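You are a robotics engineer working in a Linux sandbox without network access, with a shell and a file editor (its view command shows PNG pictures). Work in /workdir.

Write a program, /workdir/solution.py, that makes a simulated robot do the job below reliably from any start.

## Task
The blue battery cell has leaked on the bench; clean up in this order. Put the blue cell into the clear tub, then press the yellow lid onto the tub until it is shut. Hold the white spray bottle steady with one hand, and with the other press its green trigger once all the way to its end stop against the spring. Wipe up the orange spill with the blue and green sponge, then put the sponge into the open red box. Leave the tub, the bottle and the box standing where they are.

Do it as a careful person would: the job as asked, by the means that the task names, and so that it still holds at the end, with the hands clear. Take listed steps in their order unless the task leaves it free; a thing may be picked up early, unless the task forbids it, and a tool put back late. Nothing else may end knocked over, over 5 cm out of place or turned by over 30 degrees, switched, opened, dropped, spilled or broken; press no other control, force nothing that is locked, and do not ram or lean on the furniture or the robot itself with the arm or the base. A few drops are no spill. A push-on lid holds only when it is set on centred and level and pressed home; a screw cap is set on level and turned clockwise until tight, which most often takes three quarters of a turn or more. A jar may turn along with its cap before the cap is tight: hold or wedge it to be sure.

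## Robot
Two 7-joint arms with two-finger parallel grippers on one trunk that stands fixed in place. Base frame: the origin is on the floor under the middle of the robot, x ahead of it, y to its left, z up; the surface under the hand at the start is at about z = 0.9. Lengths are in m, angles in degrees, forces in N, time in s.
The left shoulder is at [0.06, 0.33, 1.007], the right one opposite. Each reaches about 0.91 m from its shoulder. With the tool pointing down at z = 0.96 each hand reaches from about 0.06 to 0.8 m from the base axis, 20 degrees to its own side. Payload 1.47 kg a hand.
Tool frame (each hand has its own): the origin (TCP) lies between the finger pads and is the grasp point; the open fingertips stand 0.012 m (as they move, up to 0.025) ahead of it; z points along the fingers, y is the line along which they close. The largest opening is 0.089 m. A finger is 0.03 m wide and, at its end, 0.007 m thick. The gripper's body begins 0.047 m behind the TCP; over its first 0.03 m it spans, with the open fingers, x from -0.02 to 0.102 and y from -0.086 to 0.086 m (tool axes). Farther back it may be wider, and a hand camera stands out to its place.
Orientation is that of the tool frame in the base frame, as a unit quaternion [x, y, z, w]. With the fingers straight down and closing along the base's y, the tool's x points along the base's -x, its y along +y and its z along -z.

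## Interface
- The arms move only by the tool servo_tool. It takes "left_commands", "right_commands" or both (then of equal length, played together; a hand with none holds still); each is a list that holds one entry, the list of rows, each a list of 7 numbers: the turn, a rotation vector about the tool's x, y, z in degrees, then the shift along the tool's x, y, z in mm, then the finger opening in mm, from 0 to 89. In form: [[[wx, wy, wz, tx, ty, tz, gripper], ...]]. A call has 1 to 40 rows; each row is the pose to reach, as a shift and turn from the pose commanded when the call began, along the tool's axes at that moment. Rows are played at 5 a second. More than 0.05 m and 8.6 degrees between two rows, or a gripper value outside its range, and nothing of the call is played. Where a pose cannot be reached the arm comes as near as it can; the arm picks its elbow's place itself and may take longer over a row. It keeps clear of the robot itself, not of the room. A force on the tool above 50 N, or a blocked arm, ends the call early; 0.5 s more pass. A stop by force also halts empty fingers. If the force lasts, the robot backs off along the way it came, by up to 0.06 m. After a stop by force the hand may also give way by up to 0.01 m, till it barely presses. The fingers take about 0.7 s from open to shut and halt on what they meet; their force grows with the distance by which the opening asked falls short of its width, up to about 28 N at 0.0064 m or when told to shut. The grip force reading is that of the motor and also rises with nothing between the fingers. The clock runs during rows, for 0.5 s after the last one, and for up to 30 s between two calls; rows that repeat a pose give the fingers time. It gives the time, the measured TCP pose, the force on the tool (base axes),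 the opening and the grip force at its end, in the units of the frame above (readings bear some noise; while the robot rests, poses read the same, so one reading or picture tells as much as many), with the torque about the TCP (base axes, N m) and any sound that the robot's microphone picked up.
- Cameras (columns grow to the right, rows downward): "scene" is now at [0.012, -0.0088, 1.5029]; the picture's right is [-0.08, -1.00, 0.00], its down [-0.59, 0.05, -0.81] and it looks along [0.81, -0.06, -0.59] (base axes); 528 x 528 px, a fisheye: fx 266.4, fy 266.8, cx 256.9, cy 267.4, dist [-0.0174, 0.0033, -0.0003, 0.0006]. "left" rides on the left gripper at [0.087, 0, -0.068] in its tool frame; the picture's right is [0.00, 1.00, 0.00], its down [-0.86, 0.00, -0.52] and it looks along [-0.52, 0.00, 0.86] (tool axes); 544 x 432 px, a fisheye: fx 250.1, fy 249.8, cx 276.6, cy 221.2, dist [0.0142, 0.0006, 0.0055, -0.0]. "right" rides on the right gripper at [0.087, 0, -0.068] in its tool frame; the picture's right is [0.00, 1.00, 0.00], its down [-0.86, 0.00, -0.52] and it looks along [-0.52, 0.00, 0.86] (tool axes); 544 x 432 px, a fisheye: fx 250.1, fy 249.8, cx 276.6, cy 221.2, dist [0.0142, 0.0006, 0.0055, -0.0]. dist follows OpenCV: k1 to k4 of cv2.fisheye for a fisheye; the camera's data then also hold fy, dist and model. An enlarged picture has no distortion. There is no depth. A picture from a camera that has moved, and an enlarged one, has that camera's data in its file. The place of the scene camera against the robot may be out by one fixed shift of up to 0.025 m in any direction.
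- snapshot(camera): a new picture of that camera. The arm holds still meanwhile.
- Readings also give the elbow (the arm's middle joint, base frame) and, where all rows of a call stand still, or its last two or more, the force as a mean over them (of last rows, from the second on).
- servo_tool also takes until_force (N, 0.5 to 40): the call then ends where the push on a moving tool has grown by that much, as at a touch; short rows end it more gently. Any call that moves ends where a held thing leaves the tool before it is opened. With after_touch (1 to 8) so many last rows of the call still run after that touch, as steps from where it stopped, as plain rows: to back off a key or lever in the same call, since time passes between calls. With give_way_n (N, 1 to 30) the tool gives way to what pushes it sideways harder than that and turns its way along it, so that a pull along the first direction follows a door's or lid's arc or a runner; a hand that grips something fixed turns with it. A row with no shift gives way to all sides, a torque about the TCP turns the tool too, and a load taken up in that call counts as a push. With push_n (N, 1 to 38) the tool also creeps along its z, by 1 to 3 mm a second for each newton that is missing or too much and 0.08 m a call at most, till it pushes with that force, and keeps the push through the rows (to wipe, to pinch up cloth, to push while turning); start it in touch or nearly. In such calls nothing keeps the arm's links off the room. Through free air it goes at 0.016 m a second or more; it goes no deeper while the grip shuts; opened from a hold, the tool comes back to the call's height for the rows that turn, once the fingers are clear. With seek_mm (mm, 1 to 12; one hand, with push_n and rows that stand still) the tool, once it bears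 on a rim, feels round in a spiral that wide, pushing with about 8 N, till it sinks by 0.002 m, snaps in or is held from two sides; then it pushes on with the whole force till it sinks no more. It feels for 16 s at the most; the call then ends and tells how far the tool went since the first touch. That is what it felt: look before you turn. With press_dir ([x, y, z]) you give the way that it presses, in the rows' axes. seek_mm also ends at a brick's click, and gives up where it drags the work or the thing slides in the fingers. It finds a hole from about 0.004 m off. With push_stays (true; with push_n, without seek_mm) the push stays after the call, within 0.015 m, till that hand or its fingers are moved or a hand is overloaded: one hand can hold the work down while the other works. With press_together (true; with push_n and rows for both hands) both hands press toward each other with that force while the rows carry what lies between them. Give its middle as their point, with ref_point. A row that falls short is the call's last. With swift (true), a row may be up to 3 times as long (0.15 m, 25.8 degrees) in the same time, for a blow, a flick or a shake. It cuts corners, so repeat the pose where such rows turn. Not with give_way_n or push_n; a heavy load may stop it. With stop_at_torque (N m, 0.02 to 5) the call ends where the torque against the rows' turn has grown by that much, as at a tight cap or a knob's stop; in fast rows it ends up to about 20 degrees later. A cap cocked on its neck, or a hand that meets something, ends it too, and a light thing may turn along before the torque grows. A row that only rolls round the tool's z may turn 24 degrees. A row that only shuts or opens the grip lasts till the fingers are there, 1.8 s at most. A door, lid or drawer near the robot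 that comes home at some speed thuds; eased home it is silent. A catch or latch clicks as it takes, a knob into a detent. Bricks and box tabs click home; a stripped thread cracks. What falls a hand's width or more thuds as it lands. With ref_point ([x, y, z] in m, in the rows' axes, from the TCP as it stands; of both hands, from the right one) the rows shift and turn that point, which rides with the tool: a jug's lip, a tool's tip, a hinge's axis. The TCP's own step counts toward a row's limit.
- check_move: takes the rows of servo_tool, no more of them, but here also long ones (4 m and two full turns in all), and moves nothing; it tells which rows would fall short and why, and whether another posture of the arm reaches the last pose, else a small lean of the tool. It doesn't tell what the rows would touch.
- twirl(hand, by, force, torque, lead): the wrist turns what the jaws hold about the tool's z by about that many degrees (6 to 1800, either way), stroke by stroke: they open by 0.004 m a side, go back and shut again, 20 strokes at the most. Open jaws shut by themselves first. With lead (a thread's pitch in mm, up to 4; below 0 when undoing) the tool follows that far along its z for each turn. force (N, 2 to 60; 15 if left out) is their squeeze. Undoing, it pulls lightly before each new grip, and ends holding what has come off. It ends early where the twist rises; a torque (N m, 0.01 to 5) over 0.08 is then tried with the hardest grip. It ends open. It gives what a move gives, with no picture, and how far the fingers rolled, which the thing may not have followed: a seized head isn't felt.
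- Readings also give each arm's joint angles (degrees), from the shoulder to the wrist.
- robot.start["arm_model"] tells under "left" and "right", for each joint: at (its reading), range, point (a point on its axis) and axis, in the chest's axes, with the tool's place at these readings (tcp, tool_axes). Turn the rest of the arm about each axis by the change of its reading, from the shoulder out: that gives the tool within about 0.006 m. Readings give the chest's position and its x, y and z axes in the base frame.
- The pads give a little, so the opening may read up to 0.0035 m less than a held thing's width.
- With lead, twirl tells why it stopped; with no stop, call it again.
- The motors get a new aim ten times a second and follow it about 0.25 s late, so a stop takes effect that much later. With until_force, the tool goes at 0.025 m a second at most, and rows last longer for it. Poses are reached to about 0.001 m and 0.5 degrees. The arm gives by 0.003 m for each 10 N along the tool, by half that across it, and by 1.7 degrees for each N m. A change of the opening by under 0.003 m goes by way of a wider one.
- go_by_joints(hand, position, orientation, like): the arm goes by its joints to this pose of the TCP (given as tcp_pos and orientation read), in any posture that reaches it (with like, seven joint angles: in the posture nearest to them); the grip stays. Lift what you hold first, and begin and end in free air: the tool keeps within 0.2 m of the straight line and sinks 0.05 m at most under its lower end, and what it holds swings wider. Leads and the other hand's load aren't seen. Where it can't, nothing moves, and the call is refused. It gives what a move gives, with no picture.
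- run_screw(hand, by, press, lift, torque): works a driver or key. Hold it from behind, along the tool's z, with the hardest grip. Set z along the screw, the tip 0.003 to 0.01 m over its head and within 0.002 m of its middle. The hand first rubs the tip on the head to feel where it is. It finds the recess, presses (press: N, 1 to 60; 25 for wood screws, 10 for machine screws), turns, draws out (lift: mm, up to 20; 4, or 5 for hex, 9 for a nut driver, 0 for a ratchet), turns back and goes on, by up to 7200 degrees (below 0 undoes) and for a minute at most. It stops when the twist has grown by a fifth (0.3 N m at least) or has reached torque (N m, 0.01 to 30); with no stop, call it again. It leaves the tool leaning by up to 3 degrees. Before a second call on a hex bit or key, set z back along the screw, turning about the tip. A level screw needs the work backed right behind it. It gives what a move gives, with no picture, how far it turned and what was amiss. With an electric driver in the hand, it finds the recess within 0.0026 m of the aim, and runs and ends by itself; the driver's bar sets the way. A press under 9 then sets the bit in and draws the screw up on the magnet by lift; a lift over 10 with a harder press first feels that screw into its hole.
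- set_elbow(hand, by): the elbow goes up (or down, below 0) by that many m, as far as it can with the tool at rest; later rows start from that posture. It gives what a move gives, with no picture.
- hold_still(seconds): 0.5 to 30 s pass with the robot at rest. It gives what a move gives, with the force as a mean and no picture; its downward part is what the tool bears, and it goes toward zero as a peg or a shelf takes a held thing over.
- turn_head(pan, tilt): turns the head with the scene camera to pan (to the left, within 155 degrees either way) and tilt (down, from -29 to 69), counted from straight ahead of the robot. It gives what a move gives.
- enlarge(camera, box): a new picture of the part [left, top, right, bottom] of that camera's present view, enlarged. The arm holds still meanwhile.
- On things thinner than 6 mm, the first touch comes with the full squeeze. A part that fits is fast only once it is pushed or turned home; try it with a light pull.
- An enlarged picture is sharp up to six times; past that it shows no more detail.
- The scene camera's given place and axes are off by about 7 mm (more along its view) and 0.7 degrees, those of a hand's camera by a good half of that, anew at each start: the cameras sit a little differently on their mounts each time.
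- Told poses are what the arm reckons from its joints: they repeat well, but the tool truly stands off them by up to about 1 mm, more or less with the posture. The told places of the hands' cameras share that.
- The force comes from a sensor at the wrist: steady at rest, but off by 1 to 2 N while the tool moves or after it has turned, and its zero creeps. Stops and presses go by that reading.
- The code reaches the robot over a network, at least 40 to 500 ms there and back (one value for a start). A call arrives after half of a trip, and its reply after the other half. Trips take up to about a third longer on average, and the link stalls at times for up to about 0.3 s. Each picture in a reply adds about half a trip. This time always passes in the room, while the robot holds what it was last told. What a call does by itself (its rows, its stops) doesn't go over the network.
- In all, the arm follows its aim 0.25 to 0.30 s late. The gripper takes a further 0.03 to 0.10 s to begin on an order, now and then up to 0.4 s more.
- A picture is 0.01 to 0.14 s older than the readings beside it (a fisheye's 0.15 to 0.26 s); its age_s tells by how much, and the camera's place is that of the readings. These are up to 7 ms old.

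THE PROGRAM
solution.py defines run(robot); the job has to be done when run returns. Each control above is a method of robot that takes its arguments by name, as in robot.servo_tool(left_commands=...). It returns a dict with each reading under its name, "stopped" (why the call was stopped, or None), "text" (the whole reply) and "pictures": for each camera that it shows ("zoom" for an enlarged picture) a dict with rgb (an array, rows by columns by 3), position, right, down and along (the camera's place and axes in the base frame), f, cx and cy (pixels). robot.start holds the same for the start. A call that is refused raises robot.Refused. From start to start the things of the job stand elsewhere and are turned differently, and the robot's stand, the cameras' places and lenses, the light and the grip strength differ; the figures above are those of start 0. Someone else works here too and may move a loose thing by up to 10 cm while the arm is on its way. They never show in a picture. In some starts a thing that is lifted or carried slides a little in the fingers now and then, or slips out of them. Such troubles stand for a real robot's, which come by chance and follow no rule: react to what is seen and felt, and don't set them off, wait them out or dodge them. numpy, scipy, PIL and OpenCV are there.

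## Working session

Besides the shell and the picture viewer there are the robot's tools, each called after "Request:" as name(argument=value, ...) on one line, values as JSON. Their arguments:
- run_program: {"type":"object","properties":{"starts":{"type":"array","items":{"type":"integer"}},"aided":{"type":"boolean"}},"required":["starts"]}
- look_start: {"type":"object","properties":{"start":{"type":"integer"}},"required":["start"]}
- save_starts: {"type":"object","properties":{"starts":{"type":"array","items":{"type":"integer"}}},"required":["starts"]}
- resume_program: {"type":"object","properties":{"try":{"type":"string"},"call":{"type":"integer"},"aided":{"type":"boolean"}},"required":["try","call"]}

Start 0 reads:
t: 0.0
left_tcp_pos: [0.3615, 0.1506, 1.2487]
left_orientation: [0.0, 1.0, 0.0, 0.0]
left_force: [0.0, 0.0, 0.0]
left_wrist_torque: [0.0, 0.0, 0.0]
left_grip_width: 0.0889
left_finger_force: 0.1
left_joint angles: [54.1, -14.8, -17.4, 83.6, -4.7, 110.5, -144.4]
left_elbow: [0.057, 0.361, 1.303]
right_tcp_pos: [0.2885, -0.139, 1.2734]
right_orientation: [-0.001, 1.0, 0.0, -0.001]
right_force: [0.0, 0.0, 0.0]
right_wrist_torque: [0.0, 0.0, 0.0]
right_grip_width: 0.0889
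right_finger_force: 0.2
right_joint angles: [49.3, -20.3, -6.0, 84.1, -2.3, 116.1, -137.4]
right_elbow: [0.03, -0.374, 1.3001]
chest position: [0.0, 0.0, 1.0068]
chest axes: [[1.0, 0.0, 0.0], [0.0, 1.0, 0.0], [0.0, 0.0, 1.0]]
head pan, tilt: [-4.4, 35.9]
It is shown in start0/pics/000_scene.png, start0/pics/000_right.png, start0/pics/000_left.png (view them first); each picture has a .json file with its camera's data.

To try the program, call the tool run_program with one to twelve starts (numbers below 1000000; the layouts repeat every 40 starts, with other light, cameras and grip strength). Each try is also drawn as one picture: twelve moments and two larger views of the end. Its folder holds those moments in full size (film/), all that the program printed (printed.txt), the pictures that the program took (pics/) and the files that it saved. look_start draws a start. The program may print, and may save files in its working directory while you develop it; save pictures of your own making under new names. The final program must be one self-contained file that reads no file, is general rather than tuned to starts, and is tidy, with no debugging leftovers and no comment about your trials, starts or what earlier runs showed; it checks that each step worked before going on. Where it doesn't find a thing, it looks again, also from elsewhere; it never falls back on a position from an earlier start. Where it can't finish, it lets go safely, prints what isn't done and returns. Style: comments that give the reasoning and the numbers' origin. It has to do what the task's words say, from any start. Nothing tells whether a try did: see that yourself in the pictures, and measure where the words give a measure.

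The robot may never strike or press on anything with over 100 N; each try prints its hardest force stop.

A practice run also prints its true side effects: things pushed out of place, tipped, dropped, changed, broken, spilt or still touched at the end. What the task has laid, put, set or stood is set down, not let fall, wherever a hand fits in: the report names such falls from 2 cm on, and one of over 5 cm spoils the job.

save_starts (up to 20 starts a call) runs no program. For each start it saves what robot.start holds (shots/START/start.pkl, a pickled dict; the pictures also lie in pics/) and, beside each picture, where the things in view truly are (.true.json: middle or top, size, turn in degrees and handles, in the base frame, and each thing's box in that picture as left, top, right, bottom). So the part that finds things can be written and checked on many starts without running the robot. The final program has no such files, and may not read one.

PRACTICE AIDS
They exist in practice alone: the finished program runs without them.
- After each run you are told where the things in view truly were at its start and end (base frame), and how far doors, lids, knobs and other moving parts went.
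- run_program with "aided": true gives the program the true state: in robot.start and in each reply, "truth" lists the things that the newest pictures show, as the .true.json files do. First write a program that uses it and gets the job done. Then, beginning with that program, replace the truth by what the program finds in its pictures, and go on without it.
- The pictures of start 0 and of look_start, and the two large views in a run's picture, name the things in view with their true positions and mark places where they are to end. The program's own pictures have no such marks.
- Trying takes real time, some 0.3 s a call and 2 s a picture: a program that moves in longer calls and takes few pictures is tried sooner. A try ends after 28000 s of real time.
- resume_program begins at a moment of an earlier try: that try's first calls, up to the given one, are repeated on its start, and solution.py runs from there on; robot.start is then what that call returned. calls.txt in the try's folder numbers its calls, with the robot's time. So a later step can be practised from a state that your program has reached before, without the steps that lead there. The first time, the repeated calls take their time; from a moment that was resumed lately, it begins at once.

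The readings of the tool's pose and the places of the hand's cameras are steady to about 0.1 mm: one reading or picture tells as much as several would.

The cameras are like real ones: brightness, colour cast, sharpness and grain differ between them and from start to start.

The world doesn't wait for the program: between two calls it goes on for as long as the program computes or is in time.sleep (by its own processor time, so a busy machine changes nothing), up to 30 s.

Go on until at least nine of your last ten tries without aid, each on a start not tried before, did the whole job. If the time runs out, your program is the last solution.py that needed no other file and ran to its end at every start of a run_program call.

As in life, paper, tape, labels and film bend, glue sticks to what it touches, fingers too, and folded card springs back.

```bash
cd /workdir; ls -laR . | head -50; nproc; free -g; python3 -V; pip list 2>/dev/null | head -60
```

```text
.:
total 16
drwxr-xr-x  4 agent agent 4096 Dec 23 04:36 .
drwxr-xr-x 22 root  root  4096 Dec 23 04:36 ..
drwxr-xr-x  2 agent agent 4096 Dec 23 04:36 pics
drwxr-xr-x  3 agent agent 4096 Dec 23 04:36 start0

./pics:
total 8
drwxr-xr-x 2 agent agent 4096 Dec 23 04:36 .
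drwxr-xr-x 4 agent agent 4096 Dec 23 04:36 ..

./start0:
total 12
drwxr-xr-x 3 agent agent 4096 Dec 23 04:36 .
drwxr-xr-x 4 agent agent 4096 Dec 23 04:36 ..
drwxr-xr-x 2 agent agent 4096 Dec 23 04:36 pics

./start0/pics:
total 1080
drwxr-xr-x 2 agent agent   4096 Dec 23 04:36 .
drwxr-xr-x 3 agent agent   4096 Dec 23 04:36 ..
-rw-r--r-- 1 agent agent    265 Jan  1  1970 000_left.json
-rw-r--r-- 1 agent agent 321410 Jan  1  1970 000_left.png
-rw-r--r-- 1 agent agent    269 Jan  1  1970 000_right.json
-rw-r--r-- 1 agent agent 374973 Jan  1  1970 000_right.png
-rw-r--r-- 1 agent agent    274 Jan  1  1970 000_scene.json
-rw-r--r-- 1 agent agent 383079 Jan  1  1970 000_scene.png
2
               total        used        free      shared  buff/cache   available
Mem:               3           0           3           0           0           3
Swap:              0           0           0
Python 3.13.15
```

View /workdir/start0/pics/000_scene.png

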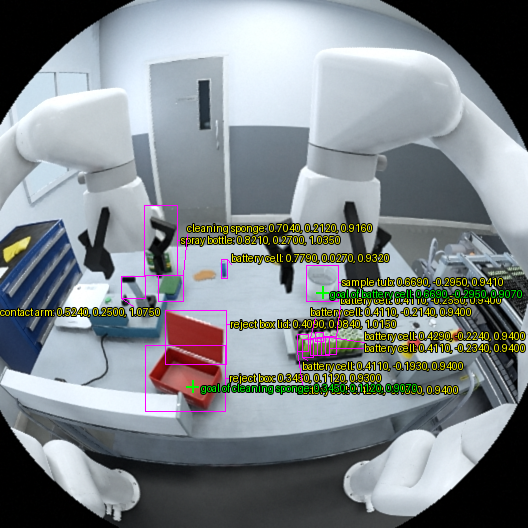

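View /workdir/start0/pics/000_right.png

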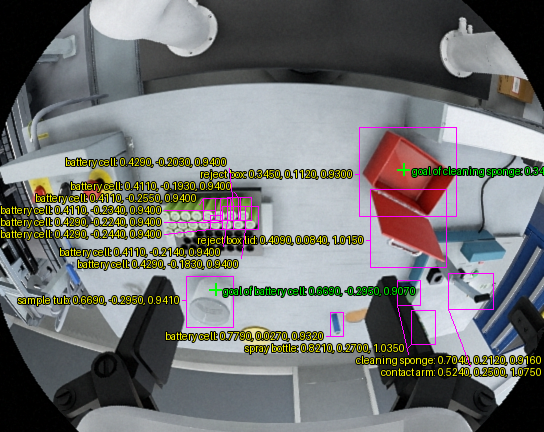

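View /workdir/start0/pics/000_left.png

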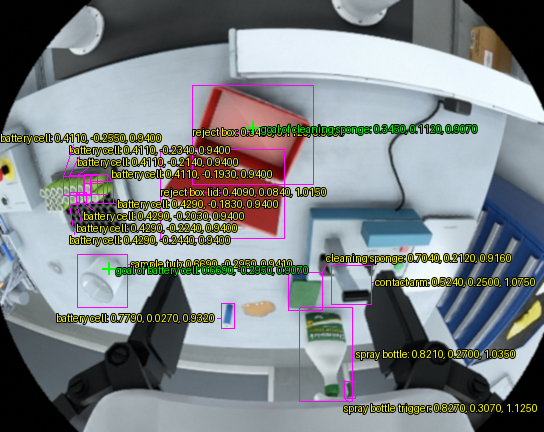

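Request:
save_starts(starts=[0,1,2,3,4,5,6,7,8,9,10,11,12,13,14,15,16,17,18,19])

```text
shots/0: start.pkl, pics/000_scene.true.json, pics/000_right.true.json, pics/000_left.true.json
shots/1: start.pkl, pics/000_scene.true.json, pics/000_right.true.json, pics/000_left.true.json
shots/2: start.pkl, pics/000_scene.true.json, pics/000_right.true.json, pics/000_left.true.json
shots/3: start.pkl, pics/000_scene.true.json, pics/000_right.true.json, pics/000_left.true.json
shots/4: start.pkl, pics/000_scene.true.json, pics/000_right.true.json, pics/000_left.true.json
shots/5: start.pkl, pics/000_scene.true.json, pics/000_right.true.json, pics/000_left.true.json
shots/6: start.pkl, pics/000_scene.true.json, pics/000_right.true.json, pics/000_left.true.json
shots/7: start.pkl, pics/000_scene.true.json, pics/000_right.true.json, pics/000_left.true.json
shots/8: start.pkl, pics/000_scene.true.json, pics/000_right.true.json, pics/000_left.true.json
shots/9: start.pkl, pics/000_scene.true.json, pics/000_right.true.json, pics/000_left.true.json
shots/10: start.pkl, pics/000_scene.true.json, pics/000_right.true.json, pics/000_left.true.json
shots/11: start.pkl, pics/000_scene.true.json, pics/000_right.true.json, pics/000_left.true.json
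shots/12: start.pkl, pics/000_scene.true.json, pics/000_right.true.json, pics/000_left.true.json
start 13: the simulator could not run this start; take another
shots/14: start.pkl, pics/000_scene.true.json, pics/000_right.true.json, pics/000_left.true.json
shots/15: start.pkl, pics/000_scene.true.json, pics/000_right.true.json, pics/000_left.true.json
shots/16: start.pkl, pics/000_scene.true.json, pics/000_right.true.json, pics/000_left.true.json
shots/17: start.pkl, pics/000_scene.true.json, pics/000_right.true.json, pics/000_left.true.json
shots/18: start.pkl, pics/000_scene.true.json, pics/000_right.true.json, pics/000_left.true.json
shots/19: start.pkl, pics/000_scene.true.json, pics/000_right.true.json, pics/000_left.true.json
```

```bash
cd /workdir; cat start0/pics/*.json; python3 -c "
import numpy, scipy, cv2, PIL; print(numpy.__version__, scipy.__version__, cv2.__version__, PIL.__version__)"; ls shots/0 shots/0/*; which gcc g++; python3 -c "import matplotlib" ; python3 -c "import sklearn"; python3 -c "import torch"
```

```text
{"position": [0.2748, 0.15, 1.317], "right": [0.0001, 1.0, 0.0014], "down": [0.8557, -0.0008, 0.5175], "along": [0.5175, 0.0012, -0.8557], "f": 250.1, "cx": 276.6, "cy": 221.2, "fy": 249.8, "dist": [0.0142, 0.0006, 0.0055, -0.0], "model": "fisheye", "age_s": 0.242}{"position": [0.2021, -0.1384, 1.3417], "right": [-0.0016, 1.0, 0.0022], "down": [0.8562, 0.0002, 0.5166], "along": [0.5166, 0.0027, -0.8562], "f": 250.1, "cx": 276.6, "cy": 221.2, "fy": 249.8, "dist": [0.0142, 0.0006, 0.0055, -0.0], "model": "fisheye", "age_s": 0.176}{"position": [0.012, -0.0088, 1.5029], "right": [-0.0769, -0.997, 0.0], "down": [-0.5853, 0.0451, -0.8096], "along": [0.8072, -0.0622, -0.587], "f": 266.4, "cx": 256.9, "cy": 267.4, "fy": 266.8, "dist": [-0.0174,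 0.0033, -0.0003, 0.0006], "model": "fisheye", "age_s": 0.216}2.3.5 1.16.1 4.12.0 12.3.0
shots/0/start.pkl

shots/0:
pics
start.pkl

shots/0/pics:
000_left.json
000_left.png
000_left.true.json
000_right.json
000_right.png
000_right.true.json
000_scene.json
000_scene.png
000_scene.true.jsonwhich: no gcc in (/usr/local/sbin:/usr/local/bin:/usr/sbin:/usr/bin:/sbin:/bin)
which: no g++ in (/usr/local/sbin:/usr/local/bin:/usr/sbin:/usr/bin:/sbin:/bin)
Traceback (most recent call last):
  File "<string>", line 1, in <module>
    import matplotlib
ModuleNotFoundError: No module named 'matplotlib'
Traceback (most recent call last):
  File "<string>", line 1, in <module>
    import sklearn
ModuleNotFoundError: No module named 'sklearn'
Traceback (most recent call last):
  File "<string>", line 1, in <module>
    import torch
ModuleNotFoundError: No module named 'torch'
```

Request:
save_starts(starts=[20,21,22,23,24,25,26,27,28,29,30,31,32,33,34,35,36,37,38,39])

```text
shots/20: start.pkl, pics/000_scene.true.json, pics/000_right.true.json, pics/000_left.true.json
shots/21: start.pkl, pics/000_scene.true.json, pics/000_right.true.json, pics/000_left.true.json
shots/22: start.pkl, pics/000_scene.true.json, pics/000_right.true.json, pics/000_left.true.json
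shots/23: start.pkl, pics/000_scene.true.json, pics/000_right.true.json, pics/000_left.true.json
shots/24: start.pkl, pics/000_scene.true.json, pics/000_right.true.json, pics/000_left.true.json
shots/25: start.pkl, pics/000_scene.true.json, pics/000_right.true.json, pics/000_left.true.json
shots/26: start.pkl, pics/000_scene.true.json, pics/000_right.true.json, pics/000_left.true.json
shots/27: start.pkl, pics/000_scene.true.json, pics/000_right.true.json, pics/000_left.true.json
shots/28: start.pkl, pics/000_scene.true.json, pics/000_right.true.json, pics/000_left.true.json
shots/29: start.pkl, pics/000_scene.true.json, pics/000_right.true.json, pics/000_left.true.json
shots/30: start.pkl, pics/000_scene.true.json, pics/000_right.true.json, pics/000_left.true.json
shots/31: start.pkl, pics/000_scene.true.json, pics/000_right.true.json, pics/000_left.true.json
shots/32: start.pkl, pics/000_scene.true.json, pics/000_right.true.json, pics/000_left.true.json
shots/33: start.pkl, pics/000_scene.true.json, pics/000_right.true.json, pics/000_left.true.json
shots/34: start.pkl, pics/000_scene.true.json, pics/000_right.true.json, pics/000_left.true.json
shots/35: start.pkl, pics/000_scene.true.json, pics/000_right.true.json, pics/000_left.true.json
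shots/36: start.pkl, pics/000_scene.true.json, pics/000_right.true.json, pics/000_left.true.json
shots/37: start.pkl, pics/000_scene.true.json, pics/000_right.true.json, pics/000_left.true.json
shots/38: start.pkl, pics/000_scene.true.json, pics/000_right.true.json, pics/000_left.true.json
shots/39: start.pkl, pics/000_scene.true.json, pics/000_right.true.json, pics/000_left.true.json
```

```bash
cd /workdir; cat shots/0/pics/*.true.json; python3 -c "
import pickle
d=pickle.load(open('shots/0/start.pkl','rb'))
for k,v in d.items():
    if k=='pictures':
        for c,p in v.items(): print(c,{a:(b if a!='rgb' else b.shape) for a,b in p.items()})
    else: print(k,':',v)
"
```

```text
{"time_s": 0.0, "things": [{"name": "battery cell", "centre": [0.779, 0.027, 0.932], "size": [0.018, 0.018, 0.065], "yaw": -69.0, "tilt": 0, "foot_top_z": [0.9, 0.965], "box": [221, 303, 234, 328]}, {"name": "sample tub", "centre": [0.669, -0.295, 0.941], "size": [0.098, 0.098, 0.082], "yaw": 65.0, "tilt": 0, "foot_top_z": [0.9, 0.982], "box": [77, 254, 127, 307]}, {"name": "spray bottle", "centre": [0.821, 0.27, 1.035], "size": [0.111, 0.058, 0.27], "yaw": -99.0, "tilt": 0, "foot_top_z": [0.9, 1.17], "box": [299, 307, 352, 401]}, {"name": "spray bottle trigger", "centre": [0.827, 0.307, 1.125], "handles": [[0.828, 0.313, 1.12]], "moves": "turns", "axis": [-0.99, 0.16, 0.0], "pivot": [0.826, 0.303, 1.148], "now": -0.0, "shut_open": [0.0, 20.0], "box": [344, 381, 355, 398]}, {"name": "cleaning sponge", "centre": [0.704, 0.212, 0.916], "corners": [[0.657, 0.186, 0.903], [0.746, 0.178, 0.903], [0.751, 0.238, 0.903], [0.662, 0.246, 0.917]], "top_z": 0.932, "box": [288, 272, 322, 310]}, {"name": "reject box", "centre": [0.345, 0.112, 0.93], "size": [0.15, 0.1, 0.06], "yaw": -113.0, "tilt": 0, "foot_top_z":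 [0.9, 0.96], "box": [192, 85, 313, 184]}, {"name": "reject box lid", "centre": [0.409, 0.084, 1.015], "handles": [[0.439, 0.071, 1.035]], "moves": "turns", "axis": [0.4, 0.92, 0.0], "pivot": [0.394, 0.091, 0.962], "now": 105.0, "shut_open": [0.0, 105.0], "box": [160, 149, 284, 238]}, {"name": "contact arm", "centre": [0.524, 0.25, 1.075], "handles": [[0.51, 0.25, 1.109]], "moves": "turns", "axis": [0.0, -1.0, 0.0], "pivot": [0.54, 0.25, 1.029], "now": 108.0, "shut_open": [0.0, 108.0], "box": [331, 265, 371, 304]}, {"name": "battery cell", "centre": [0.411, -0.193, 0.94], "size": [0.018, 0.018, 0.065], "yaw": 167.0, "tilt": 0, "foot_top_z": [0.908, 0.973], "box": [84, 174, 107, 194]}, {"name": "battery cell", "centre": [0.411, -0.214, 0.94], "size": [0.018, 0.018, 0.065], "yaw": 157.0, "tilt": 0, "foot_top_z": [0.908, 0.973], "box": [77, 175, 97, 194]}, {"name": "battery cell", "centre": [0.429, -0.183, 0.94], "size": [0.018, 0.018, 0.065], "yaw": -57.0, "tilt": 0, "foot_top_z": [0.908, 0.973], "box": [91, 181, 113, 203]}, {"name": "battery cell", "centre": [0.429, -0.203, 0.94], "size": [0.018, 0.018, 0.065], "yaw": -74.0, "tilt": 0, "foot_top_z": [0.908, 0.973], "box": [83, 183, 103, 203]}, {"name": "battery cell", "centre": [0.411, -0.234, 0.94], "size": [0.018, 0.018, 0.065], "yaw": 94.0, "tilt": 0, "foot_top_z": [0.908, 0.973], "box": [69, 175, 90, 195]}, {"name": "battery cell", "centre": [0.429, -0.224, 0.94], "size": [0.018, 0.018, 0.065], "yaw": 43.0, "tilt": 0, "foot_top_z": [0.908, 0.973], "box": [76, 192, 86, 203]}, {"name": "battery cell", "centre": [0.411, -0.255, 0.94], "size": [0.018, 0.018, 0.065], "yaw": 157.0, "tilt": 0, "foot_top_z": [0.908, 0.973], "box": [63, 176, 83, 195]}, {"name": "battery cell", "centre": [0.429, -0.244, 0.94], "size": [0.018, 0.018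, 0.065], "yaw": 47.0, "tilt": 0, "foot_top_z": [0.908, 0.973], "box": [69, 192, 79, 204]}]}{"time_s": 0.0, "things": [{"name": "battery cell", "centre": [0.779, 0.027, 0.932], "size": [0.018, 0.018, 0.065], "yaw": -69.0, "tilt": 0, "foot_top_z": [0.9, 0.965], "box": [330, 312, 343, 336]}, {"name": "sample tub", "centre": [0.669, -0.295, 0.941], "size": [0.098, 0.098, 0.082], "yaw": 65.0, "tilt": 0, "foot_top_z": [0.9, 0.982], "box": [186, 276, 233, 327]}, {"name": "spray bottle", "centre": [0.821, 0.27, 1.035], "size": [0.111, 0.058, 0.27], "yaw": -99.0, "tilt": 0, "foot_top_z": [0.9, 1.17], "box": [411, 310, 435, 344]}, {"name": "spray bottle trigger", "centre": [0.827, 0.307, 1.125], "handles": [[0.828, 0.313, 1.12]], "moves": "turns", "axis": [-0.99, 0.16, 0.0], "pivot": [0.826, 0.303, 1.148], "now": -0.0, "shut_open": [0.0, 20.0]}, {"name": "cleaning sponge", "centre": [0.704, 0.212, 0.916], "corners": [[0.657, 0.186, 0.903], [0.746, 0.178, 0.903], [0.751, 0.238, 0.903], [0.662, 0.246, 0.917]], "top_z": 0.932, "box": [397, 280, 420, 305]}, {"name": "reject box", "centre": [0.345, 0.112, 0.93], "size": [0.15, 0.1, 0.06], "yaw": -113.0, "tilt": 0, "foot_top_z": [0.9, 0.96], "box": [359, 127, 456, 216]}, {"name": "reject box lid", "centre": [0.409, 0.084, 1.015], "handles": [[0.439, 0.071, 1.035]], "moves": "turns", "axis": [0.4, 0.92, 0.0], "pivot": [0.394, 0.091, 0.962], "now": 105.0, "shut_open": [0.0, 105.0], "box": [370, 189, 446, 267]}, {"name": "contact arm", "centre": [0.524, 0.25, 1.075], "handles": [[0.51, 0.25, 1.109]], "moves": "turns", "axis": [0.0, -1.0, 0.0], "pivot": [0.54, 0.25, 1.029], "now": 108.0, "shut_open": [0.0, 108.0], "box": [448, 273, 493, 309]}, {"name": "battery cell", "centre": [0.411, -0.193, 0.94], "size": [0.018, 0.018, 0.065], "yaw": 167.0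, "tilt": 0, "foot_top_z": [0.908, 0.973], "box": [238, 197, 251, 220]}, {"name": "battery cell", "centre": [0.411, -0.214, 0.94], "size": [0.018, 0.018, 0.065], "yaw": 157.0, "tilt": 0, "foot_top_z": [0.908, 0.973], "box": [227, 197, 240, 220]}, {"name": "battery cell", "centre": [0.429, -0.183, 0.94], "size": [0.018, 0.018, 0.065], "yaw": -57.0, "tilt": 0, "foot_top_z": [0.908, 0.973], "box": [245, 206, 258, 229]}, {"name": "battery cell", "centre": [0.429, -0.203, 0.94], "size": [0.018, 0.018, 0.065], "yaw": -74.0, "tilt": 0, "foot_top_z": [0.908, 0.973], "box": [233, 206, 245, 229]}, {"name": "battery cell", "centre": [0.411, -0.234, 0.94], "size": [0.018, 0.018, 0.065], "yaw": 94.0, "tilt": 0, "foot_top_z": [0.908, 0.973], "box": [215, 198, 230, 220]}, {"name": "battery cell", "centre": [0.429, -0.224, 0.94], "size": [0.018, 0.018, 0.065], "yaw": 43.0, "tilt": 0, "foot_top_z": [0.908, 0.973], "box": [222, 206, 233, 229]}, {"name": "battery cell", "centre": [0.411, -0.255, 0.94], "size": [0.018, 0.018, 0.065], "yaw": 157.0, "tilt": 0, "foot_top_z": [0.908, 0.973], "box": [203, 198, 220, 220]}, {"name": "battery cell", "centre": [0.429, -0.244, 0.94], "size": [0.018, 0.018, 0.065], "yaw": 47.0, "tilt": 0, "foot_top_z": [0.908, 0.973], "box": [210, 215, 222, 229]}]}{"time_s": 0.0, "things": [{"name": "battery cell", "centre": [0.779, 0.027, 0.932], "size": [0.018, 0.018, 0.065], "yaw": -69.0, "tilt": 0, "foot_top_z": [0.9, 0.965], "box": [221, 259, 227, 278]}, {"name": "sample tub", "centre": [0.669, -0.295, 0.941], "size": [0.098, 0.098, 0.082], "yaw": 65.0, "tilt": 0, "foot_top_z": [0.9, 0.982], "box": [306, 265, 338, 301]}, {"name": "spray bottle", "centre": [0.821, 0.27, 1.035], "size": [0.111, 0.058, 0.27], "yaw": -99.0, "tilt": 0, "foot_top_z": [0.9, 1.17], "box":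 [144, 205, 177, 275]}, {"name": "spray bottle trigger", "centre": [0.827, 0.307, 1.125], "handles": [[0.828, 0.313, 1.12]], "moves": "turns", "axis": [-0.99, 0.16, 0.0], "pivot": [0.826, 0.303, 1.148], "now": -0.0, "shut_open": [0.0, 20.0]}, {"name": "cleaning sponge", "centre": [0.704, 0.212, 0.916], "corners": [[0.657, 0.186, 0.903], [0.746, 0.178, 0.903], [0.751, 0.238, 0.903], [0.662, 0.246, 0.917]], "top_z": 0.932, "box": [158, 275, 183, 301]}, {"name": "reject box", "centre": [0.345, 0.112, 0.93], "size": [0.15, 0.1, 0.06], "yaw": -113.0, "tilt": 0, "foot_top_z": [0.9, 0.96], "box": [145, 345, 225, 411]}, {"name": "reject box lid", "centre": [0.409, 0.084, 1.015], "handles": [[0.439, 0.071, 1.035]], "moves": "turns", "axis": [0.4, 0.92, 0.0], "pivot": [0.394, 0.091, 0.962], "now": 105.0, "shut_open": [0.0, 105.0], "box": [165, 310, 226, 364]}, {"name": "contact arm", "centre": [0.524, 0.25, 1.075], "handles": [[0.51, 0.25, 1.109]], "moves": "turns", "axis": [0.0, -1.0, 0.0], "pivot": [0.54, 0.25, 1.029], "now": 108.0, "shut_open": [0.0, 108.0], "box": [121, 276, 145, 298]}, {"name": "battery cell", "centre": [0.411, -0.193, 0.94], "size": [0.018, 0.018, 0.065], "yaw": 167.0, "tilt": 0, "foot_top_z": [0.908, 0.973], "box": [302, 339, 313, 357]}, {"name": "battery cell", "centre": [0.411, -0.214, 0.94], "size": [0.018, 0.018, 0.065], "yaw": 157.0, "tilt": 0, "foot_top_z": [0.908, 0.973], "box": [310, 338, 321, 355]}, {"name": "battery cell", "centre": [0.429, -0.183, 0.94], "size": [0.018, 0.018, 0.065], "yaw": -57.0, "tilt": 0, "foot_top_z": [0.908, 0.973], "box": [297, 334, 308, 351]}, {"name": "battery cell", "centre": [0.429, -0.203, 0.94], "size": [0.018, 0.018, 0.065], "yaw": -74.0, "tilt": 0, "foot_top_z": [0.908, 0.973]}, {"name": "battery cell", "centre": [0.411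, -0.234, 0.94], "size": [0.018, 0.018, 0.065], "yaw": 94.0, "tilt": 0, "foot_top_z": [0.908, 0.973], "box": [317, 337, 329, 355]}, {"name": "battery cell", "centre": [0.429, -0.224, 0.94], "size": [0.018, 0.018, 0.065], "yaw": 43.0, "tilt": 0, "foot_top_z": [0.908, 0.973], "box": [315, 332, 323, 341]}, {"name": "battery cell", "centre": [0.411, -0.255, 0.94], "size": [0.018, 0.018, 0.065], "yaw": 157.0, "tilt": 0, "foot_top_z": [0.908, 0.973], "box": [325, 336, 336, 354]}, {"name": "battery cell", "centre": [0.429, -0.244, 0.94], "size": [0.018, 0.018, 0.065], "yaw": 47.0, "tilt": 0, "foot_top_z": [0.908, 0.973]}]}stopped : None
text : t: 0.0
left_tcp_pos: [0.3615, 0.1506, 1.2487]
left_orientation: [0.0, 1.0, 0.0, 0.0]
left_force: [0.0, 0.0, 0.0]
left_wrist_torque: [0.0, 0.0, 0.0]
left_grip_width: 0.0889
left_finger_force: 0.1
left_joint angles: [54.1, -14.8, -17.4, 83.6, -4.7, 110.5, -144.4]
left_elbow: [0.057, 0.361, 1.303]
right_tcp_pos: [0.2885, -0.139, 1.2734]
right_orientation: [-0.001, 1.0, 0.0, -0.001]
right_force: [0.0, 0.0, 0.0]
right_wrist_torque: [0.0, 0.0, 0.0]
right_grip_width: 0.0889
right_finger_force: 0.2
right_joint angles: [49.3, -20.3, -6.0, 84.1, -2.3, 116.1, -137.4]
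right_elbow: [0.03, -0.374, 1.3001]
chest position: [0.0, 0.0, 1.0068]
chest axes: [[1.0, 0.0, 0.0], [0.0, 1.0, 0.0], [0.0, 0.0, 1.0]]
head pan, tilt: [-4.4, 35.9]
t : 0.0
left_tcp_pos : [0.3615, 0.1506, 1.2487]
left_orientation : [0.0, 1.0, 0.0, 0.0]
left_force : [0.0, 0.0, 0.0]
left_wrist_torque : [0.0, 0.0, 0.0]
left_grip_width : 0.0889
left_finger_force : 0.1
left_joint angles : [54.1, -14.8, -17.4, 83.6, -4.7, 110.5, -144.4]
left_elbow : [0.057, 0.361, 1.303]
right_tcp_pos : [0.2885, -0.139, 1.2734]
right_orientation : [-0.001, 1.0, 0.0, -0.001]
right_force : [0.0, 0.0, 0.0]
right_wrist_torque : [0.0, 0.0, 0.0]
right_grip_width : 0.0889
right_finger_force : 0.2
right_joint angles : [49.3, -20.3, -6.0, 84.1, -2.3, 116.1, -137.4]
right_elbow : [0.03, -0.374, 1.3001]
chest position : [0.0, 0.0, 1.0068]
chest axes : [[1.0, 0.0, 0.0], [0.0, 1.0, 0.0], [0.0, 0.0, 1.0]]
head pan, tilt : [-4.4, 35.9]
scene {'position': array([ 0.012 , -0.0088,  1.5029]), 'right': array([-0.0769, -0.997 ,  0.    ]), 'down': array([-0.5853,  0.0451, -0.8096]), 'along': array([ 0.8072, -0.0622, -0.587 ]), 'f': 266.4, 'cx': 256.9, 'cy': 267.4, 'fy': 266.8, 'dist': array([-0.0174,  0.0033, -0.0003,  0.0006]), 'model': 'fisheye', 'age_s': 0.216, 'rgb': (528, 528, 3)}
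right {'position': array([ 0.2021, -0.1384,  1.3417]), 'right': array([-0.0016,  1.    ,  0.0022]), 'down': array([8.562e-01, 2.000e-04, 5.166e-01]), 'along': array([ 0.5166,  0.0027, -0.8562]), 'f': 250.1, 'cx': 276.6, 'cy': 221.2, 'fy': 249.8, 'dist': array([ 0.0142,  0.0006,  0.0055, -0.    ]), 'model': 'fisheye', 'age_s': 0.176, 'rgb': (432, 544, 3)}
left {'position': array([0.2748, 0.15  , 1.317 ]), 'right': array([1.0e-04, 1.0e+00, 1.4e-03]), 'down': array([ 8.557e-01, -8.000e-04,  5.175e-01]), 'along': array([ 0.5175,  0.0012, -0.8557]), 'f': 250.1, 'cx': 276.6, 'cy': 221.2, 'fy': 249.8, 'dist': array([ 0.0142,  0.0006,  0.0055, -0.    ]), 'model': 'fisheye', 'age_s': 0.242, 'rgb': (432, 544, 3)}
arm_model : {'left': {'at': [54.13, -14.81, -17.4, 83.57, -4.67, 110.51, -144.4], 'range': [[-175.0, 175.0], [-116.0, 118.0], [-175.0, 175.0], [-3.0, 181.0], [-175.0, 175.0], [-95.0, 178.0], [-175.0, 175.0]], 'point': [[0.06, 0.33, 0.0], [0.06, 0.33, 0.0], [0.0161, 0.3907, 0.2833], [0.0572, 0.3607, 0.2961], [0.2996, 0.1947, 0.4885], [0.2996, 0.1947, 0.4885], [0.3614, 0.1504, 0.3915]], 'axis': [[0.0, 0.0, -1.0], [0.8103, 0.586, 0.0], [0.1498, -0.2072, -0.9668], [0.6038, 0.7934, -0.0765], [-0.7612, 0.5455, -0.3506], [0.5826, 0.8128, -0.0002], [0.0, 0.0003, 1.0]], 'slides': [False, False, False, False, False, False, False], 'tcp': [0.3614, 0.1504, 0.2417], 'tool_axes': [[-1.0, 0.0005, 0.0], [0.0005, 1.0, -0.0003], [0.0, -0.0003, -1.0]]}, 'right': {'at': [49.32, -20.33, -6.0, 84.09, -2.26, 116.14, -137.37], 'range': [[-175.0, 175.0], [-116.0, 118.0], [-175.0, 175.0], [-3.0, 181.0], [-175.0, 175.0], [-95.0, 178.0], [-175.0, 175.0]], 'point': [[0.06, -0.33, 0.0], [0.06, -0.33, 0.0], [-0.0064, -0.4072, 0.2747], [0.0297, -0.3736, 0.2929], [0.2329, -0.1906, 0.5132], [0.2329, -0.1906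, 0.5132], [0.2886, -0.139, 0.4162]], 'axis': [[0.0, 0.0, 1.0], [-0.7584, 0.6518, 0.0], [-0.2265, -0.2635, 0.9377], [-0.6904, 0.7225, 0.0363], [0.6601, 0.6086, 0.4402], [-0.6781, 0.7349, 0.0008], [-0.0009, 0.0003, -1.0]], 'slides': [False, False, False, False, False, False, False], 'tcp': [0.2885, -0.139, 0.2664], 'tool_axes': [[-1.0, -0.0011, 0.0009], [-0.0012, 1.0, 0.0003], [-0.0009, 0.0003, -1.0]]}}
```

```bash
cd /workdir; mkdir -p dev; cat > dev/tab.py <<'E'
import json,glob,pickle,os
import numpy as np
for s in range(40):
    if not os.path.exists(f'shots/{s}'): continue
    T={}
    for f in glob.glob(f'shots/{s}/pics/*.true.json'):
        for t in json.load(open(f))['things']:
            T.setdefault(t['name'],{})[tuple(t['centre'])]=t
    d=pickle.load(open(f'shots/{s}/start.pkl','rb'))
    print('==',s,d['left_tcp_pos'],d['right_tcp_pos'],d['head pan, tilt'],d['chest position'])
    for n,v in sorted(T.items()):
        for c,t in v.items():
            if n=='battery cell' and t['foot_top_z'][0]-0.004>min(x['foot_top_z'][0] for x in v.values()): continue
            if n in('reject box lid','spray bottle trigger'): continue
            print('   ',n,c,t.get('size'),t.get('yaw'),t.get('tilt'),t.get('foot_top_z',t.get('top_z')))
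E
python3 dev/tab.py | head -150
```

```text
== 0 [0.3615, 0.1506, 1.2487] [0.2885, -0.139, 1.2734] [-4.4, 35.9] [0.0, 0.0, 1.0068]
    battery cell (0.779, 0.027, 0.932) [0.018, 0.018, 0.065] -69.0 0 [0.9, 0.965]
    cleaning sponge (0.704, 0.212, 0.916) None None None 0.932
    contact arm (0.524, 0.25, 1.075) None None None None
    reject box (0.345, 0.112, 0.93) [0.15, 0.1, 0.06] -113.0 0 [0.9, 0.96]
    sample tub (0.669, -0.295, 0.941) [0.098, 0.098, 0.082] 65.0 0 [0.9, 0.982]
    spray bottle (0.821, 0.27, 1.035) [0.111, 0.058, 0.27] -99.0 0 [0.9, 1.17]
== 1 [0.3277, 0.2145, 1.2834] [0.3053, -0.0982, 1.2977] [1.2, 60.5] [-0.0, 0.0, 1.007]
    battery cell (0.43, 0.075, 0.932) [0.018, 0.018, 0.065] 102.0 0 [0.9, 0.965]
    cleaning sponge (0.555, -0.15, 0.916) None None None 0.932
    reject box (0.793, 0.108, 0.93) [0.15, 0.1, 0.06] 81.0 0 [0.9, 0.96]
    sample tub (0.614, 0.265, 0.941) [0.098, 0.098, 0.082] -109.0 0 [0.9, 0.982]
    spray bottle (0.485, -0.258, 1.035) [0.111, 0.058, 0.27] -28.0 0 [0.9, 1.17]
    tub lid (0.42, 0.3, 0.905) [0.106, 0.106, 0.01] -90.0 0 [0.9, 0.909]
== 2 [0.2795, 0.1572, 1.2841] [0.3722, -0.1214, 1.2279] [-13.7, 46.7] [-0.0002, -0.0001, 1.007]
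    battery cell (0.453, 0.161, 0.932) [0.018, 0.018, 0.065] -11.0 0 [0.9, 0.965]
    cleaning sponge (0.575, -0.115, 0.916) None None None 0.932
    contact arm (0.726, -0.2, 1.075) None None None None
    mode dial (0.66, -0.285, 0.962) None None None None
    reject box (0.899, 0.003, 0.93) [0.15, 0.1, 0.06] -43.0 0 [0.9, 0.96]
    sample tub (0.566, 0.295, 0.941) [0.098, 0.098, 0.082] -142.0 0 [0.9, 0.982]
    spray bottle (0.523, -0.303, 1.035) [0.111, 0.058, 0.27] -119.0 0 [0.9, 1.17]
    tub lid (0.37, 0.25, 0.905) [0.106, 0.106, 0.01] -90.0 0 [0.9, 0.909]
== 3 [0.2931, 0.1289, 1.2861] [0.3049, -0.0975, 1.2927] [-3.8, 58.8] [0.0001, -0.0001, 1.007]
    battery cell (0.682, 0.079, 0.932) [0.018, 0.018, 0.065] 126.0 0 [0.9, 0.965]
    cleaning sponge (0.673, -0.253, 0.916) None None None 0.932
    reject box (0.886, -0.022, 0.93) [0.15, 0.1, 0.06] 142.0 0 [0.9, 0.96]
    sample tub (0.725, 0.321, 0.941) [0.098, 0.098, 0.082] 115.0 0 [0.9, 0.982]
    spray bottle (0.603, -0.341, 1.035) [0.111, 0.058, 0.27] -2.0 0 [0.9, 1.17]
    tub lid (0.52, 0.2, 0.905) [0.106, 0.106, 0.01] -90.0 0 [0.9, 0.909]
== 4 [0.3412, 0.1931, 1.2148] [0.3733, -0.1184, 1.2178] [-0.2, 23.4] [-0.0002, 0.0003, 1.0071]
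    battery cell (0.525, 0.083, 0.932) [0.018, 0.018, 0.065] 62.0 0 [0.9, 0.965]
    cleaning sponge (0.663, 0.062, 0.916) None None None 0.932
    reject box (0.822, -0.037, 0.93) [0.15, 0.1, 0.06] 148.0 0 [0.9, 0.96]
    sample tub (0.725, 0.225, 0.941) [0.098, 0.098, 0.082] 5.0 0 [0.9, 0.982]
    spray bottle (0.543, -0.425, 1.035) [0.111, 0.058, 0.27] 73.0 0 [0.9, 1.17]
    tub lid (0.47, 0.25, 0.905) [0.106, 0.106, 0.01] -90.0 0 [0.9, 0.909]
== 5 [0.2902, 0.2632, 1.2671] [0.3917, -0.0013, 1.1731] [8.3, 40.8] [0.0001, 0.0001, 1.007]
    battery cell (0.437, 0.22, 0.932) [0.018, 0.018, 0.065] 27.0 0 [0.9, 0.965]
    cleaning sponge (0.607, 0.118, 0.916) None None None 0.932
    contact arm (0.776, -0.15, 1.075) None None None None
    mode dial (0.71, -0.235, 0.962) None None None None
    reject box (0.814, 0.129, 0.93) [0.15, 0.1, 0.06] 86.0 0 [0.9, 0.96]
    sample tub (0.646, 0.462, 0.941) [0.098, 0.098, 0.082] 141.0 0 [0.9, 0.982]
    spray bottle (0.373, -0.206, 1.035) [0.111, 0.058, 0.27] -168.0 0 [0.9, 1.17]
    tub lid (0.42, 0.3, 0.905) [0.106, 0.106, 0.01] -90.0 0 [0.9, 0.909]
== 6 [0.319, -0.0334, 1.1735] [0.3216, -0.4231, 1.2753] [-23.2, 47.3] [-0.0001, 0.0003, 1.007]
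    battery cell (0.245, -0.347, 0.932) [0.018, 0.018, 0.065] -35.0 0 [0.9, 0.965]
    cleaning sponge (0.668, -0.517, 0.916) None None None 0.932
    contact arm (0.513, -0.725, 1.075) None None None None
    reject box (0.595, -0.424, 0.93) [0.15, 0.1, 0.06] -138.0 0 [0.9, 0.96]
    sample tub (0.74, -0.201, 0.941) [0.098, 0.098, 0.082] 72.0 0 [0.9, 0.982]
    spray bottle (0.224, -0.632, 1.035) [0.111, 0.058, 0.27] 118.0 0 [0.9, 1.17]
    tub lid (0.58, -0.155, 0.905) [0.106, 0.106, 0.01] -135.0 0 [0.9, 0.909]
== 7 [0.2605, 0.2925, 1.2237] [0.3916, 0.0076, 1.1732] [52.2, 42.9] [0.0002, 0.0001, 1.0072]
    battery cell (0.271, 0.394, 0.932) [0.018, 0.018, 0.065] -22.0 0 [0.9, 0.965]
    cleaning sponge (0.349, 0.368, 0.916) None None None 0.932
    reject box (0.534, 0.581, 0.93) [0.15, 0.1, 0.06] 116.0 0 [0.9, 0.96]
    sample tub (0.25, 0.868, 0.941) [0.098, 0.098, 0.082] -36.0 0 [0.9, 0.982]
    spray bottle (0.657, 0.296, 1.035) [0.111, 0.058, 0.27] 60.0 0 [0.9, 1.17]
    tub lid (0.156, 0.58, 0.905) [0.106, 0.106, 0.01] -45.0 0 [0.9, 0.909]
== 8 [0.2452, 0.2065, 1.2812] [0.3203, -0.0015, 1.1952] [21.9, 58.8] [-0.0, 0.0, 1.007]
    battery cell (0.445, 0.086, 0.932) [0.018, 0.018, 0.065] -87.0 0 [0.9, 0.965]
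    cleaning sponge (0.745, 0.007, 0.916) None None None 0.932
    reject box (0.642, 0.136, 0.93) [0.15, 0.1, 0.06] 168.0 0 [0.9, 0.96]
    sample tub (0.613, 0.464, 0.941) [0.098, 0.098, 0.082] 158.0 0 [0.9, 0.982]
    spray bottle (0.448, -0.14, 1.035) [0.111, 0.058, 0.27] 37.0 0 [0.9, 1.17]
== 9 [0.3087, 0.2414, 1.2024] [0.3105, -0.0816, 1.2715] [-12.3, 44.5] [-0.0001, 0.0003, 1.0068]
    battery cell (0.548, 0.186, 0.932) [0.018, 0.018, 0.065] -174.0 0 [0.9, 0.965]
    cleaning sponge (0.468, -0.184, 0.916) None None None 0.932
    reject box (0.693, 0.072, 0.93) [0.15, 0.1, 0.06] -170.0 0 [0.9, 0.96]
    sample tub (0.665, 0.376, 0.941) [0.098, 0.098, 0.082] 125.0 0 [0.9, 0.982]
    spray bottle (0.521, -0.428, 1.035) [0.111, 0.058, 0.27] -14.0 0 [0.9, 1.17]
    tub lid (0.47, 0.25, 0.905) [0.106, 0.106, 0.01] -90.0 0 [0.9, 0.909]
== 10 [0.3374, 0.1984, 1.233] [0.3748, -0.1128, 1.225] [-12.8, 63.6] [-0.0001, -0.0, 1.0071]
    analyser power switch (0.652, -0.303, 0.956) None None None None
    battery cell (0.283, 0.093, 0.932) [0.018, 0.018, 0.065] -169.0 0 [0.9, 0.965]
    cell analyser (0.635, -0.22, 0.961) [0.22, 0.15, 0.123] -90.0 0 [0.9, 1.022]
    cleaning sponge (0.391, -0.215, 0.916) None None None 0.932
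    contact arm (0.676, -0.15, 1.075) None None None None
    mode dial (0.61, -0.235, 0.962) None None None None
    reject box (0.775, 0.094, 0.93) [0.15, 0.1, 0.06] -98.0 0 [0.9, 0.96]
    sample tub (0.497, 0.123, 0.941) [0.098, 0.098, 0.082] -118.0 0 [0.9, 0.982]
    spray bottle (0.263, -0.001, 1.035) [0.111, 0.058, 0.27] -154.0 0 [0.9, 1.17]
    start button (0.6, -0.303, 0.955) None None None None
    tub lid (0.32, 0.3, 0.905) [0.106, 0.106, 0.01] -90.0 0 [0.9, 0.909]
== 11 [0.2928, 0.1292, 1.2737] [0.3077, -0.0893, 1.2908] [3.1, 34.4] [0.0, 0.0, 1.0069]
    battery cell (0.526, 0.086, 0.932) [0.018, 0.018, 0.065] 13.0 0 [0.9, 0.965]
    cleaning sponge (0.63, 0.075, 0.916) None None None 0.932
    reject box (0.906, -0.022, 0.93) [0.15, 0.1, 0.06] -88.0 0 [0.9, 0.96]
    sample tub (0.729, 0.196, 0.941) [0.098, 0.098, 0.082] -172.0 0 [0.9, 0.982]
    spray bottle (0.476, -0.338, 1.035) [0.111, 0.058, 0.27] -22.0 0 [0.9, 1.17]
    tub lid (0.47, 0.25, 0.905) [0.106, 0.106, 0.01] -90.0 0 [0.9, 0.909]
== 12 [0.2872, 0.2654, 1.2503] [0.4112, -0.5224, 1.1729] [12.9, 65.2] [-0.0001, 0.0, 1.0071]
    battery cell (0.655, -0.031, 0.932) [0.018, 0.018, 0.065] -129.0 0 [0.9, 0.965]
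    bench scale (0.73, -0.49, 0.909) [0.17, 0.22, 0.018] -90.0 0 [0.9, 0.918]
    bench scale tare button (0.644, -0.545, 0.919) None None None None
    cleaning sponge (0.644, 0.054, 0.916) None None None 0.932
    reject box (0.832, -0.073, 0.93) [0.15, 0.1, 0.06] 163.0 0 [0.9, 0.96]
    sample tub (0.563, 0.439, 0.941) [0.098, 0.098, 0.082] 130.0 0 [0.9, 0.982]
    spray bottle (0.394, -0.125, 1.035) [0.111, 0.058, 0.27] -70.0 0 [0.9, 1.17]
    start button (0.75, -0.353, 0.955) None None None None
    tub lid (0.47, 0.25, 0.905) [0.106, 0.106, 0.01] -90.0 0 [0.9, 0.909]
== 14 [0.3412, 0.1922, 1.1971] [0.3182, -0.0363, 1.1737] [-4.4, 22.3] [0.0, -0.0001, 1.0069]
    battery cell (0.617, 0.179, 0.932) [0.018, 0.018, 0.065] -66.0 0 [0.9, 0.965]
    cleaning sponge (0.636, -0.241, 0.916) None None None 0.932
    reject box (0.789, -0.005, 0.93) [0.15, 0.1, 0.06] -178.0 0 [0.9, 0.96]
    sample tub (0.548, 0.417, 0.941) [0.098, 0.098, 0.082] -123.0 0 [0.9, 0.982]
    spray bottle (0.493, -0.35, 1.035) [0.111, 0.058, 0.27] -28.0 0 [0.9, 1.17]
    tub lid (0.47, 0.25, 0.905) [0.106, 0.106, 0.01] -90.0 0 [0.9, 0.909]
== 15 [0.3474, 0.1792, 1.234] [0.3716, -0.124, 1.2109] [-23.2, 20.6] [0.0001, 0.0002, 1.007]
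    battery cell (0.488, -0.018, 0.932) [0.018, 0.018, 0.065] -39.0 0 [0.9, 0.965]
    cleaning sponge (0.608, 0.058, 0.916) None None None 0.932
    reject box (0.782, -0.052, 0.93) [0.15, 0.1, 0.06] 2.0 0 [0.9, 0.96]
    sample tub (0.681, 0.201, 0.941) [0.098, 0.098, 0.082] -112.0 0 [0.9, 0.982]
    spray bottle (0.586, -0.376, 1.035) [0.111, 0.058, 0.27] -101.0 0 [0.9, 1.17]
    tub lid (0.47, 0.2, 0.905) [0.106, 0.106, 0.01] -90.0 0 [0.9, 0.909]
== 16 [0.3212, 0.2238, 1.2291] [0.3105, -0.0789, 1.2797] [-4.0, 26.8] [0.0001, -0.0001, 1.0069]
    battery cell (0.445, 0.104, 0.932) [0.018, 0.018, 0.065] -138.0 0 [0.9, 0.965]
    cleaning sponge (0.578, -0.221, 0.916) None None None 0.932
    reject box (0.615, 0.098, 0.93) [0.15, 0.1, 0.06] 171.0 0 [0.9, 0.96]
    sample tub (0.579, 0.361, 0.941) [0.098, 0.098, 0.082] 116.0 0 [0.9, 0.982]
    spray bottle (0.383, -0.348, 1.035) [0.111, 0.058, 0.27] 165.0 0 [0.9, 1.17]
    tub lid (0.42, 0.25, 0.905) [0.106, 0.106, 0.01] -90.0 0 [0.9, 0.909]
== 17 [0.3508, 0.1748, 1.2619] [0.3845, -0.0758, 1.2111] [-12.1, 32.9] [0.0001, 0.0001, 1.0069]
    battery cell (0.363, 0.168, 0.932) [0.018, 0.018, 0.065] 134.0 0 [0.9, 0.965]
    cleaning sponge (0.626, -0.26, 0.916) None None None 0.932
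    reject box (0.825, 0.069, 0.93) [0.15, 0.1, 0.06] 91.0 0 [0.9, 0.96]
    sample tub (0.655, 0.215, 0.941) [0.098, 0.098, 0.082] -104.0 0 [0.9, 0.982]
    spray bottle (0.404, -0.345, 1.035) [0.111, 0.058, 0.27] 49.0 0 [0.9, 1.17]
    tub lid (0.47, 0.3, 0.905) [0.106, 0.106, 0.01] -90.0 0 [0.9, 0.909]
== 18 [0.3044, 0.2469, 1.2523] [0.3203, -0.0024, 1.2338] [-5.0, 57.1] [-0.0, -0.0, 1.0069]
    battery cell (0.541, 0.127, 0.932) [0.018, 0.018, 0.065] 76.0 0 [0.9, 0.965]
    cleaning sponge (0.649, 0.165, 0.916) None None None 0.932
    reject box (0.937, 0.127, 0.93) [0.15, 0.1, 0.06] -141.0 0 [0.9, 0.96]
    sample tub (0.614, 0.512, 0.941) [0.098, 0.098, 0.082] -6.0 0 [0.9, 0.982]
    spray bottle (0.6, -0.222, 1.035) [0.111, 0.058, 0.27] 75.0 0 [0.9, 1.17]
    tub lid (0.47, 0.3, 0.905) [0.106, 0.106, 0.01] -90.0 0 [0.9, 0.909]
== 19 [0.3765, 0.2694, 1.2248] [0.3878, -0.0557, 1.2476] [-10.0, 39.3] [-0.0002, -0.0, 1.0069]
    battery cell (0.406, -0.032, 0.932) [0.018, 0.018, 0.065] 92.0 0 [0.9, 0.965]
    cleaning sponge (0.776, -0.043, 0.916) None None None 0.932
    reject box (0.695, 0.185, 0.93) [0.15, 0.1, 0.06] -82.0 0 [0.9, 0.96]
    sample tub (0.685, 0.425, 0.941) [0.098, 0.098, 0.082] -109.0 0 [0.9, 0.982]
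    spray bottle (0.604, -0.258, 1.035) [0.111, 0.058, 0.27] 64.0 0 [0.9, 1.17]
    tub lid (0.47, 0.25, 0.905) [0.106, 0.106, 0.01] -90.0 0 [0.9, 0.909]
== 20 [0.3338, 0.2062, 1.235] [0.3859, -0.067, 1.1961] [-22.6, 56.0] [0.0001, -0.0, 1.0069]
    battery cell (0.558, 0.06, 0.932) [0.018, 0.018, 0.065] -171.0 0 [0.9, 0.965]
    cleaning sponge (0.648, 0.057, 0.916) None None None 0.932
    reject box (0.909, -0.051, 0.93) [0.15, 0.1, 0.06] -125.0 0 [0.9, 0.96]
    sample tub (0.599, 0.273, 0.941) [0.098, 0.098, 0.082] 18.0 0 [0.9, 0.982]
```

```bash
cd /workdir; cat > dev/mont.py <<'E'
import sys,cv2,numpy as np
def mont(files,out,cols=3,scale=1.0,labels=None):
    ims=[cv2.imread(f) if isinstance(f,str) else f for f in files]
    ims=[cv2.resize(i,None,fx=scale,fy=scale,interpolation=cv2.INTER_AREA if scale<1 else cv2.INTER_CUBIC) for i in ims]
    h=max(i.shape[0] for i in ims);w=max(i.shape[1] for i in ims)
    rows=(len(ims)+cols-1)//cols
    M=np.zeros((rows*h,cols*w,3),np.uint8)
    for k,i in enumerate(ims):
        r,c=divmod(k,cols);M[r*h:r*h+i.shape[0],c*w:c*w+i.shape[1]]=i
        l=labels[k] if labels else (files[k][-28:] if isinstance(files[k],str) else str(k))
        cv2.putText(M,l,(c*w+3,r*h+14),0,0.45,(0,0,0),3);cv2.putText(M,l,(c*w+3,r*h+14),0,0.45,(0,255,255),1)
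    cv2.imwrite(out,M)
if __name__=='__main__':
    mont(sys.argv[4:],sys.argv[1],int(sys.argv[2]),float(sys.argv[3]))
E
python3 dev/mont.py dev/m.png 3 1 shots/{0,1,2,3,4,5,6,7,8}/pics/000_scene.png
```

```text
(no output)
```

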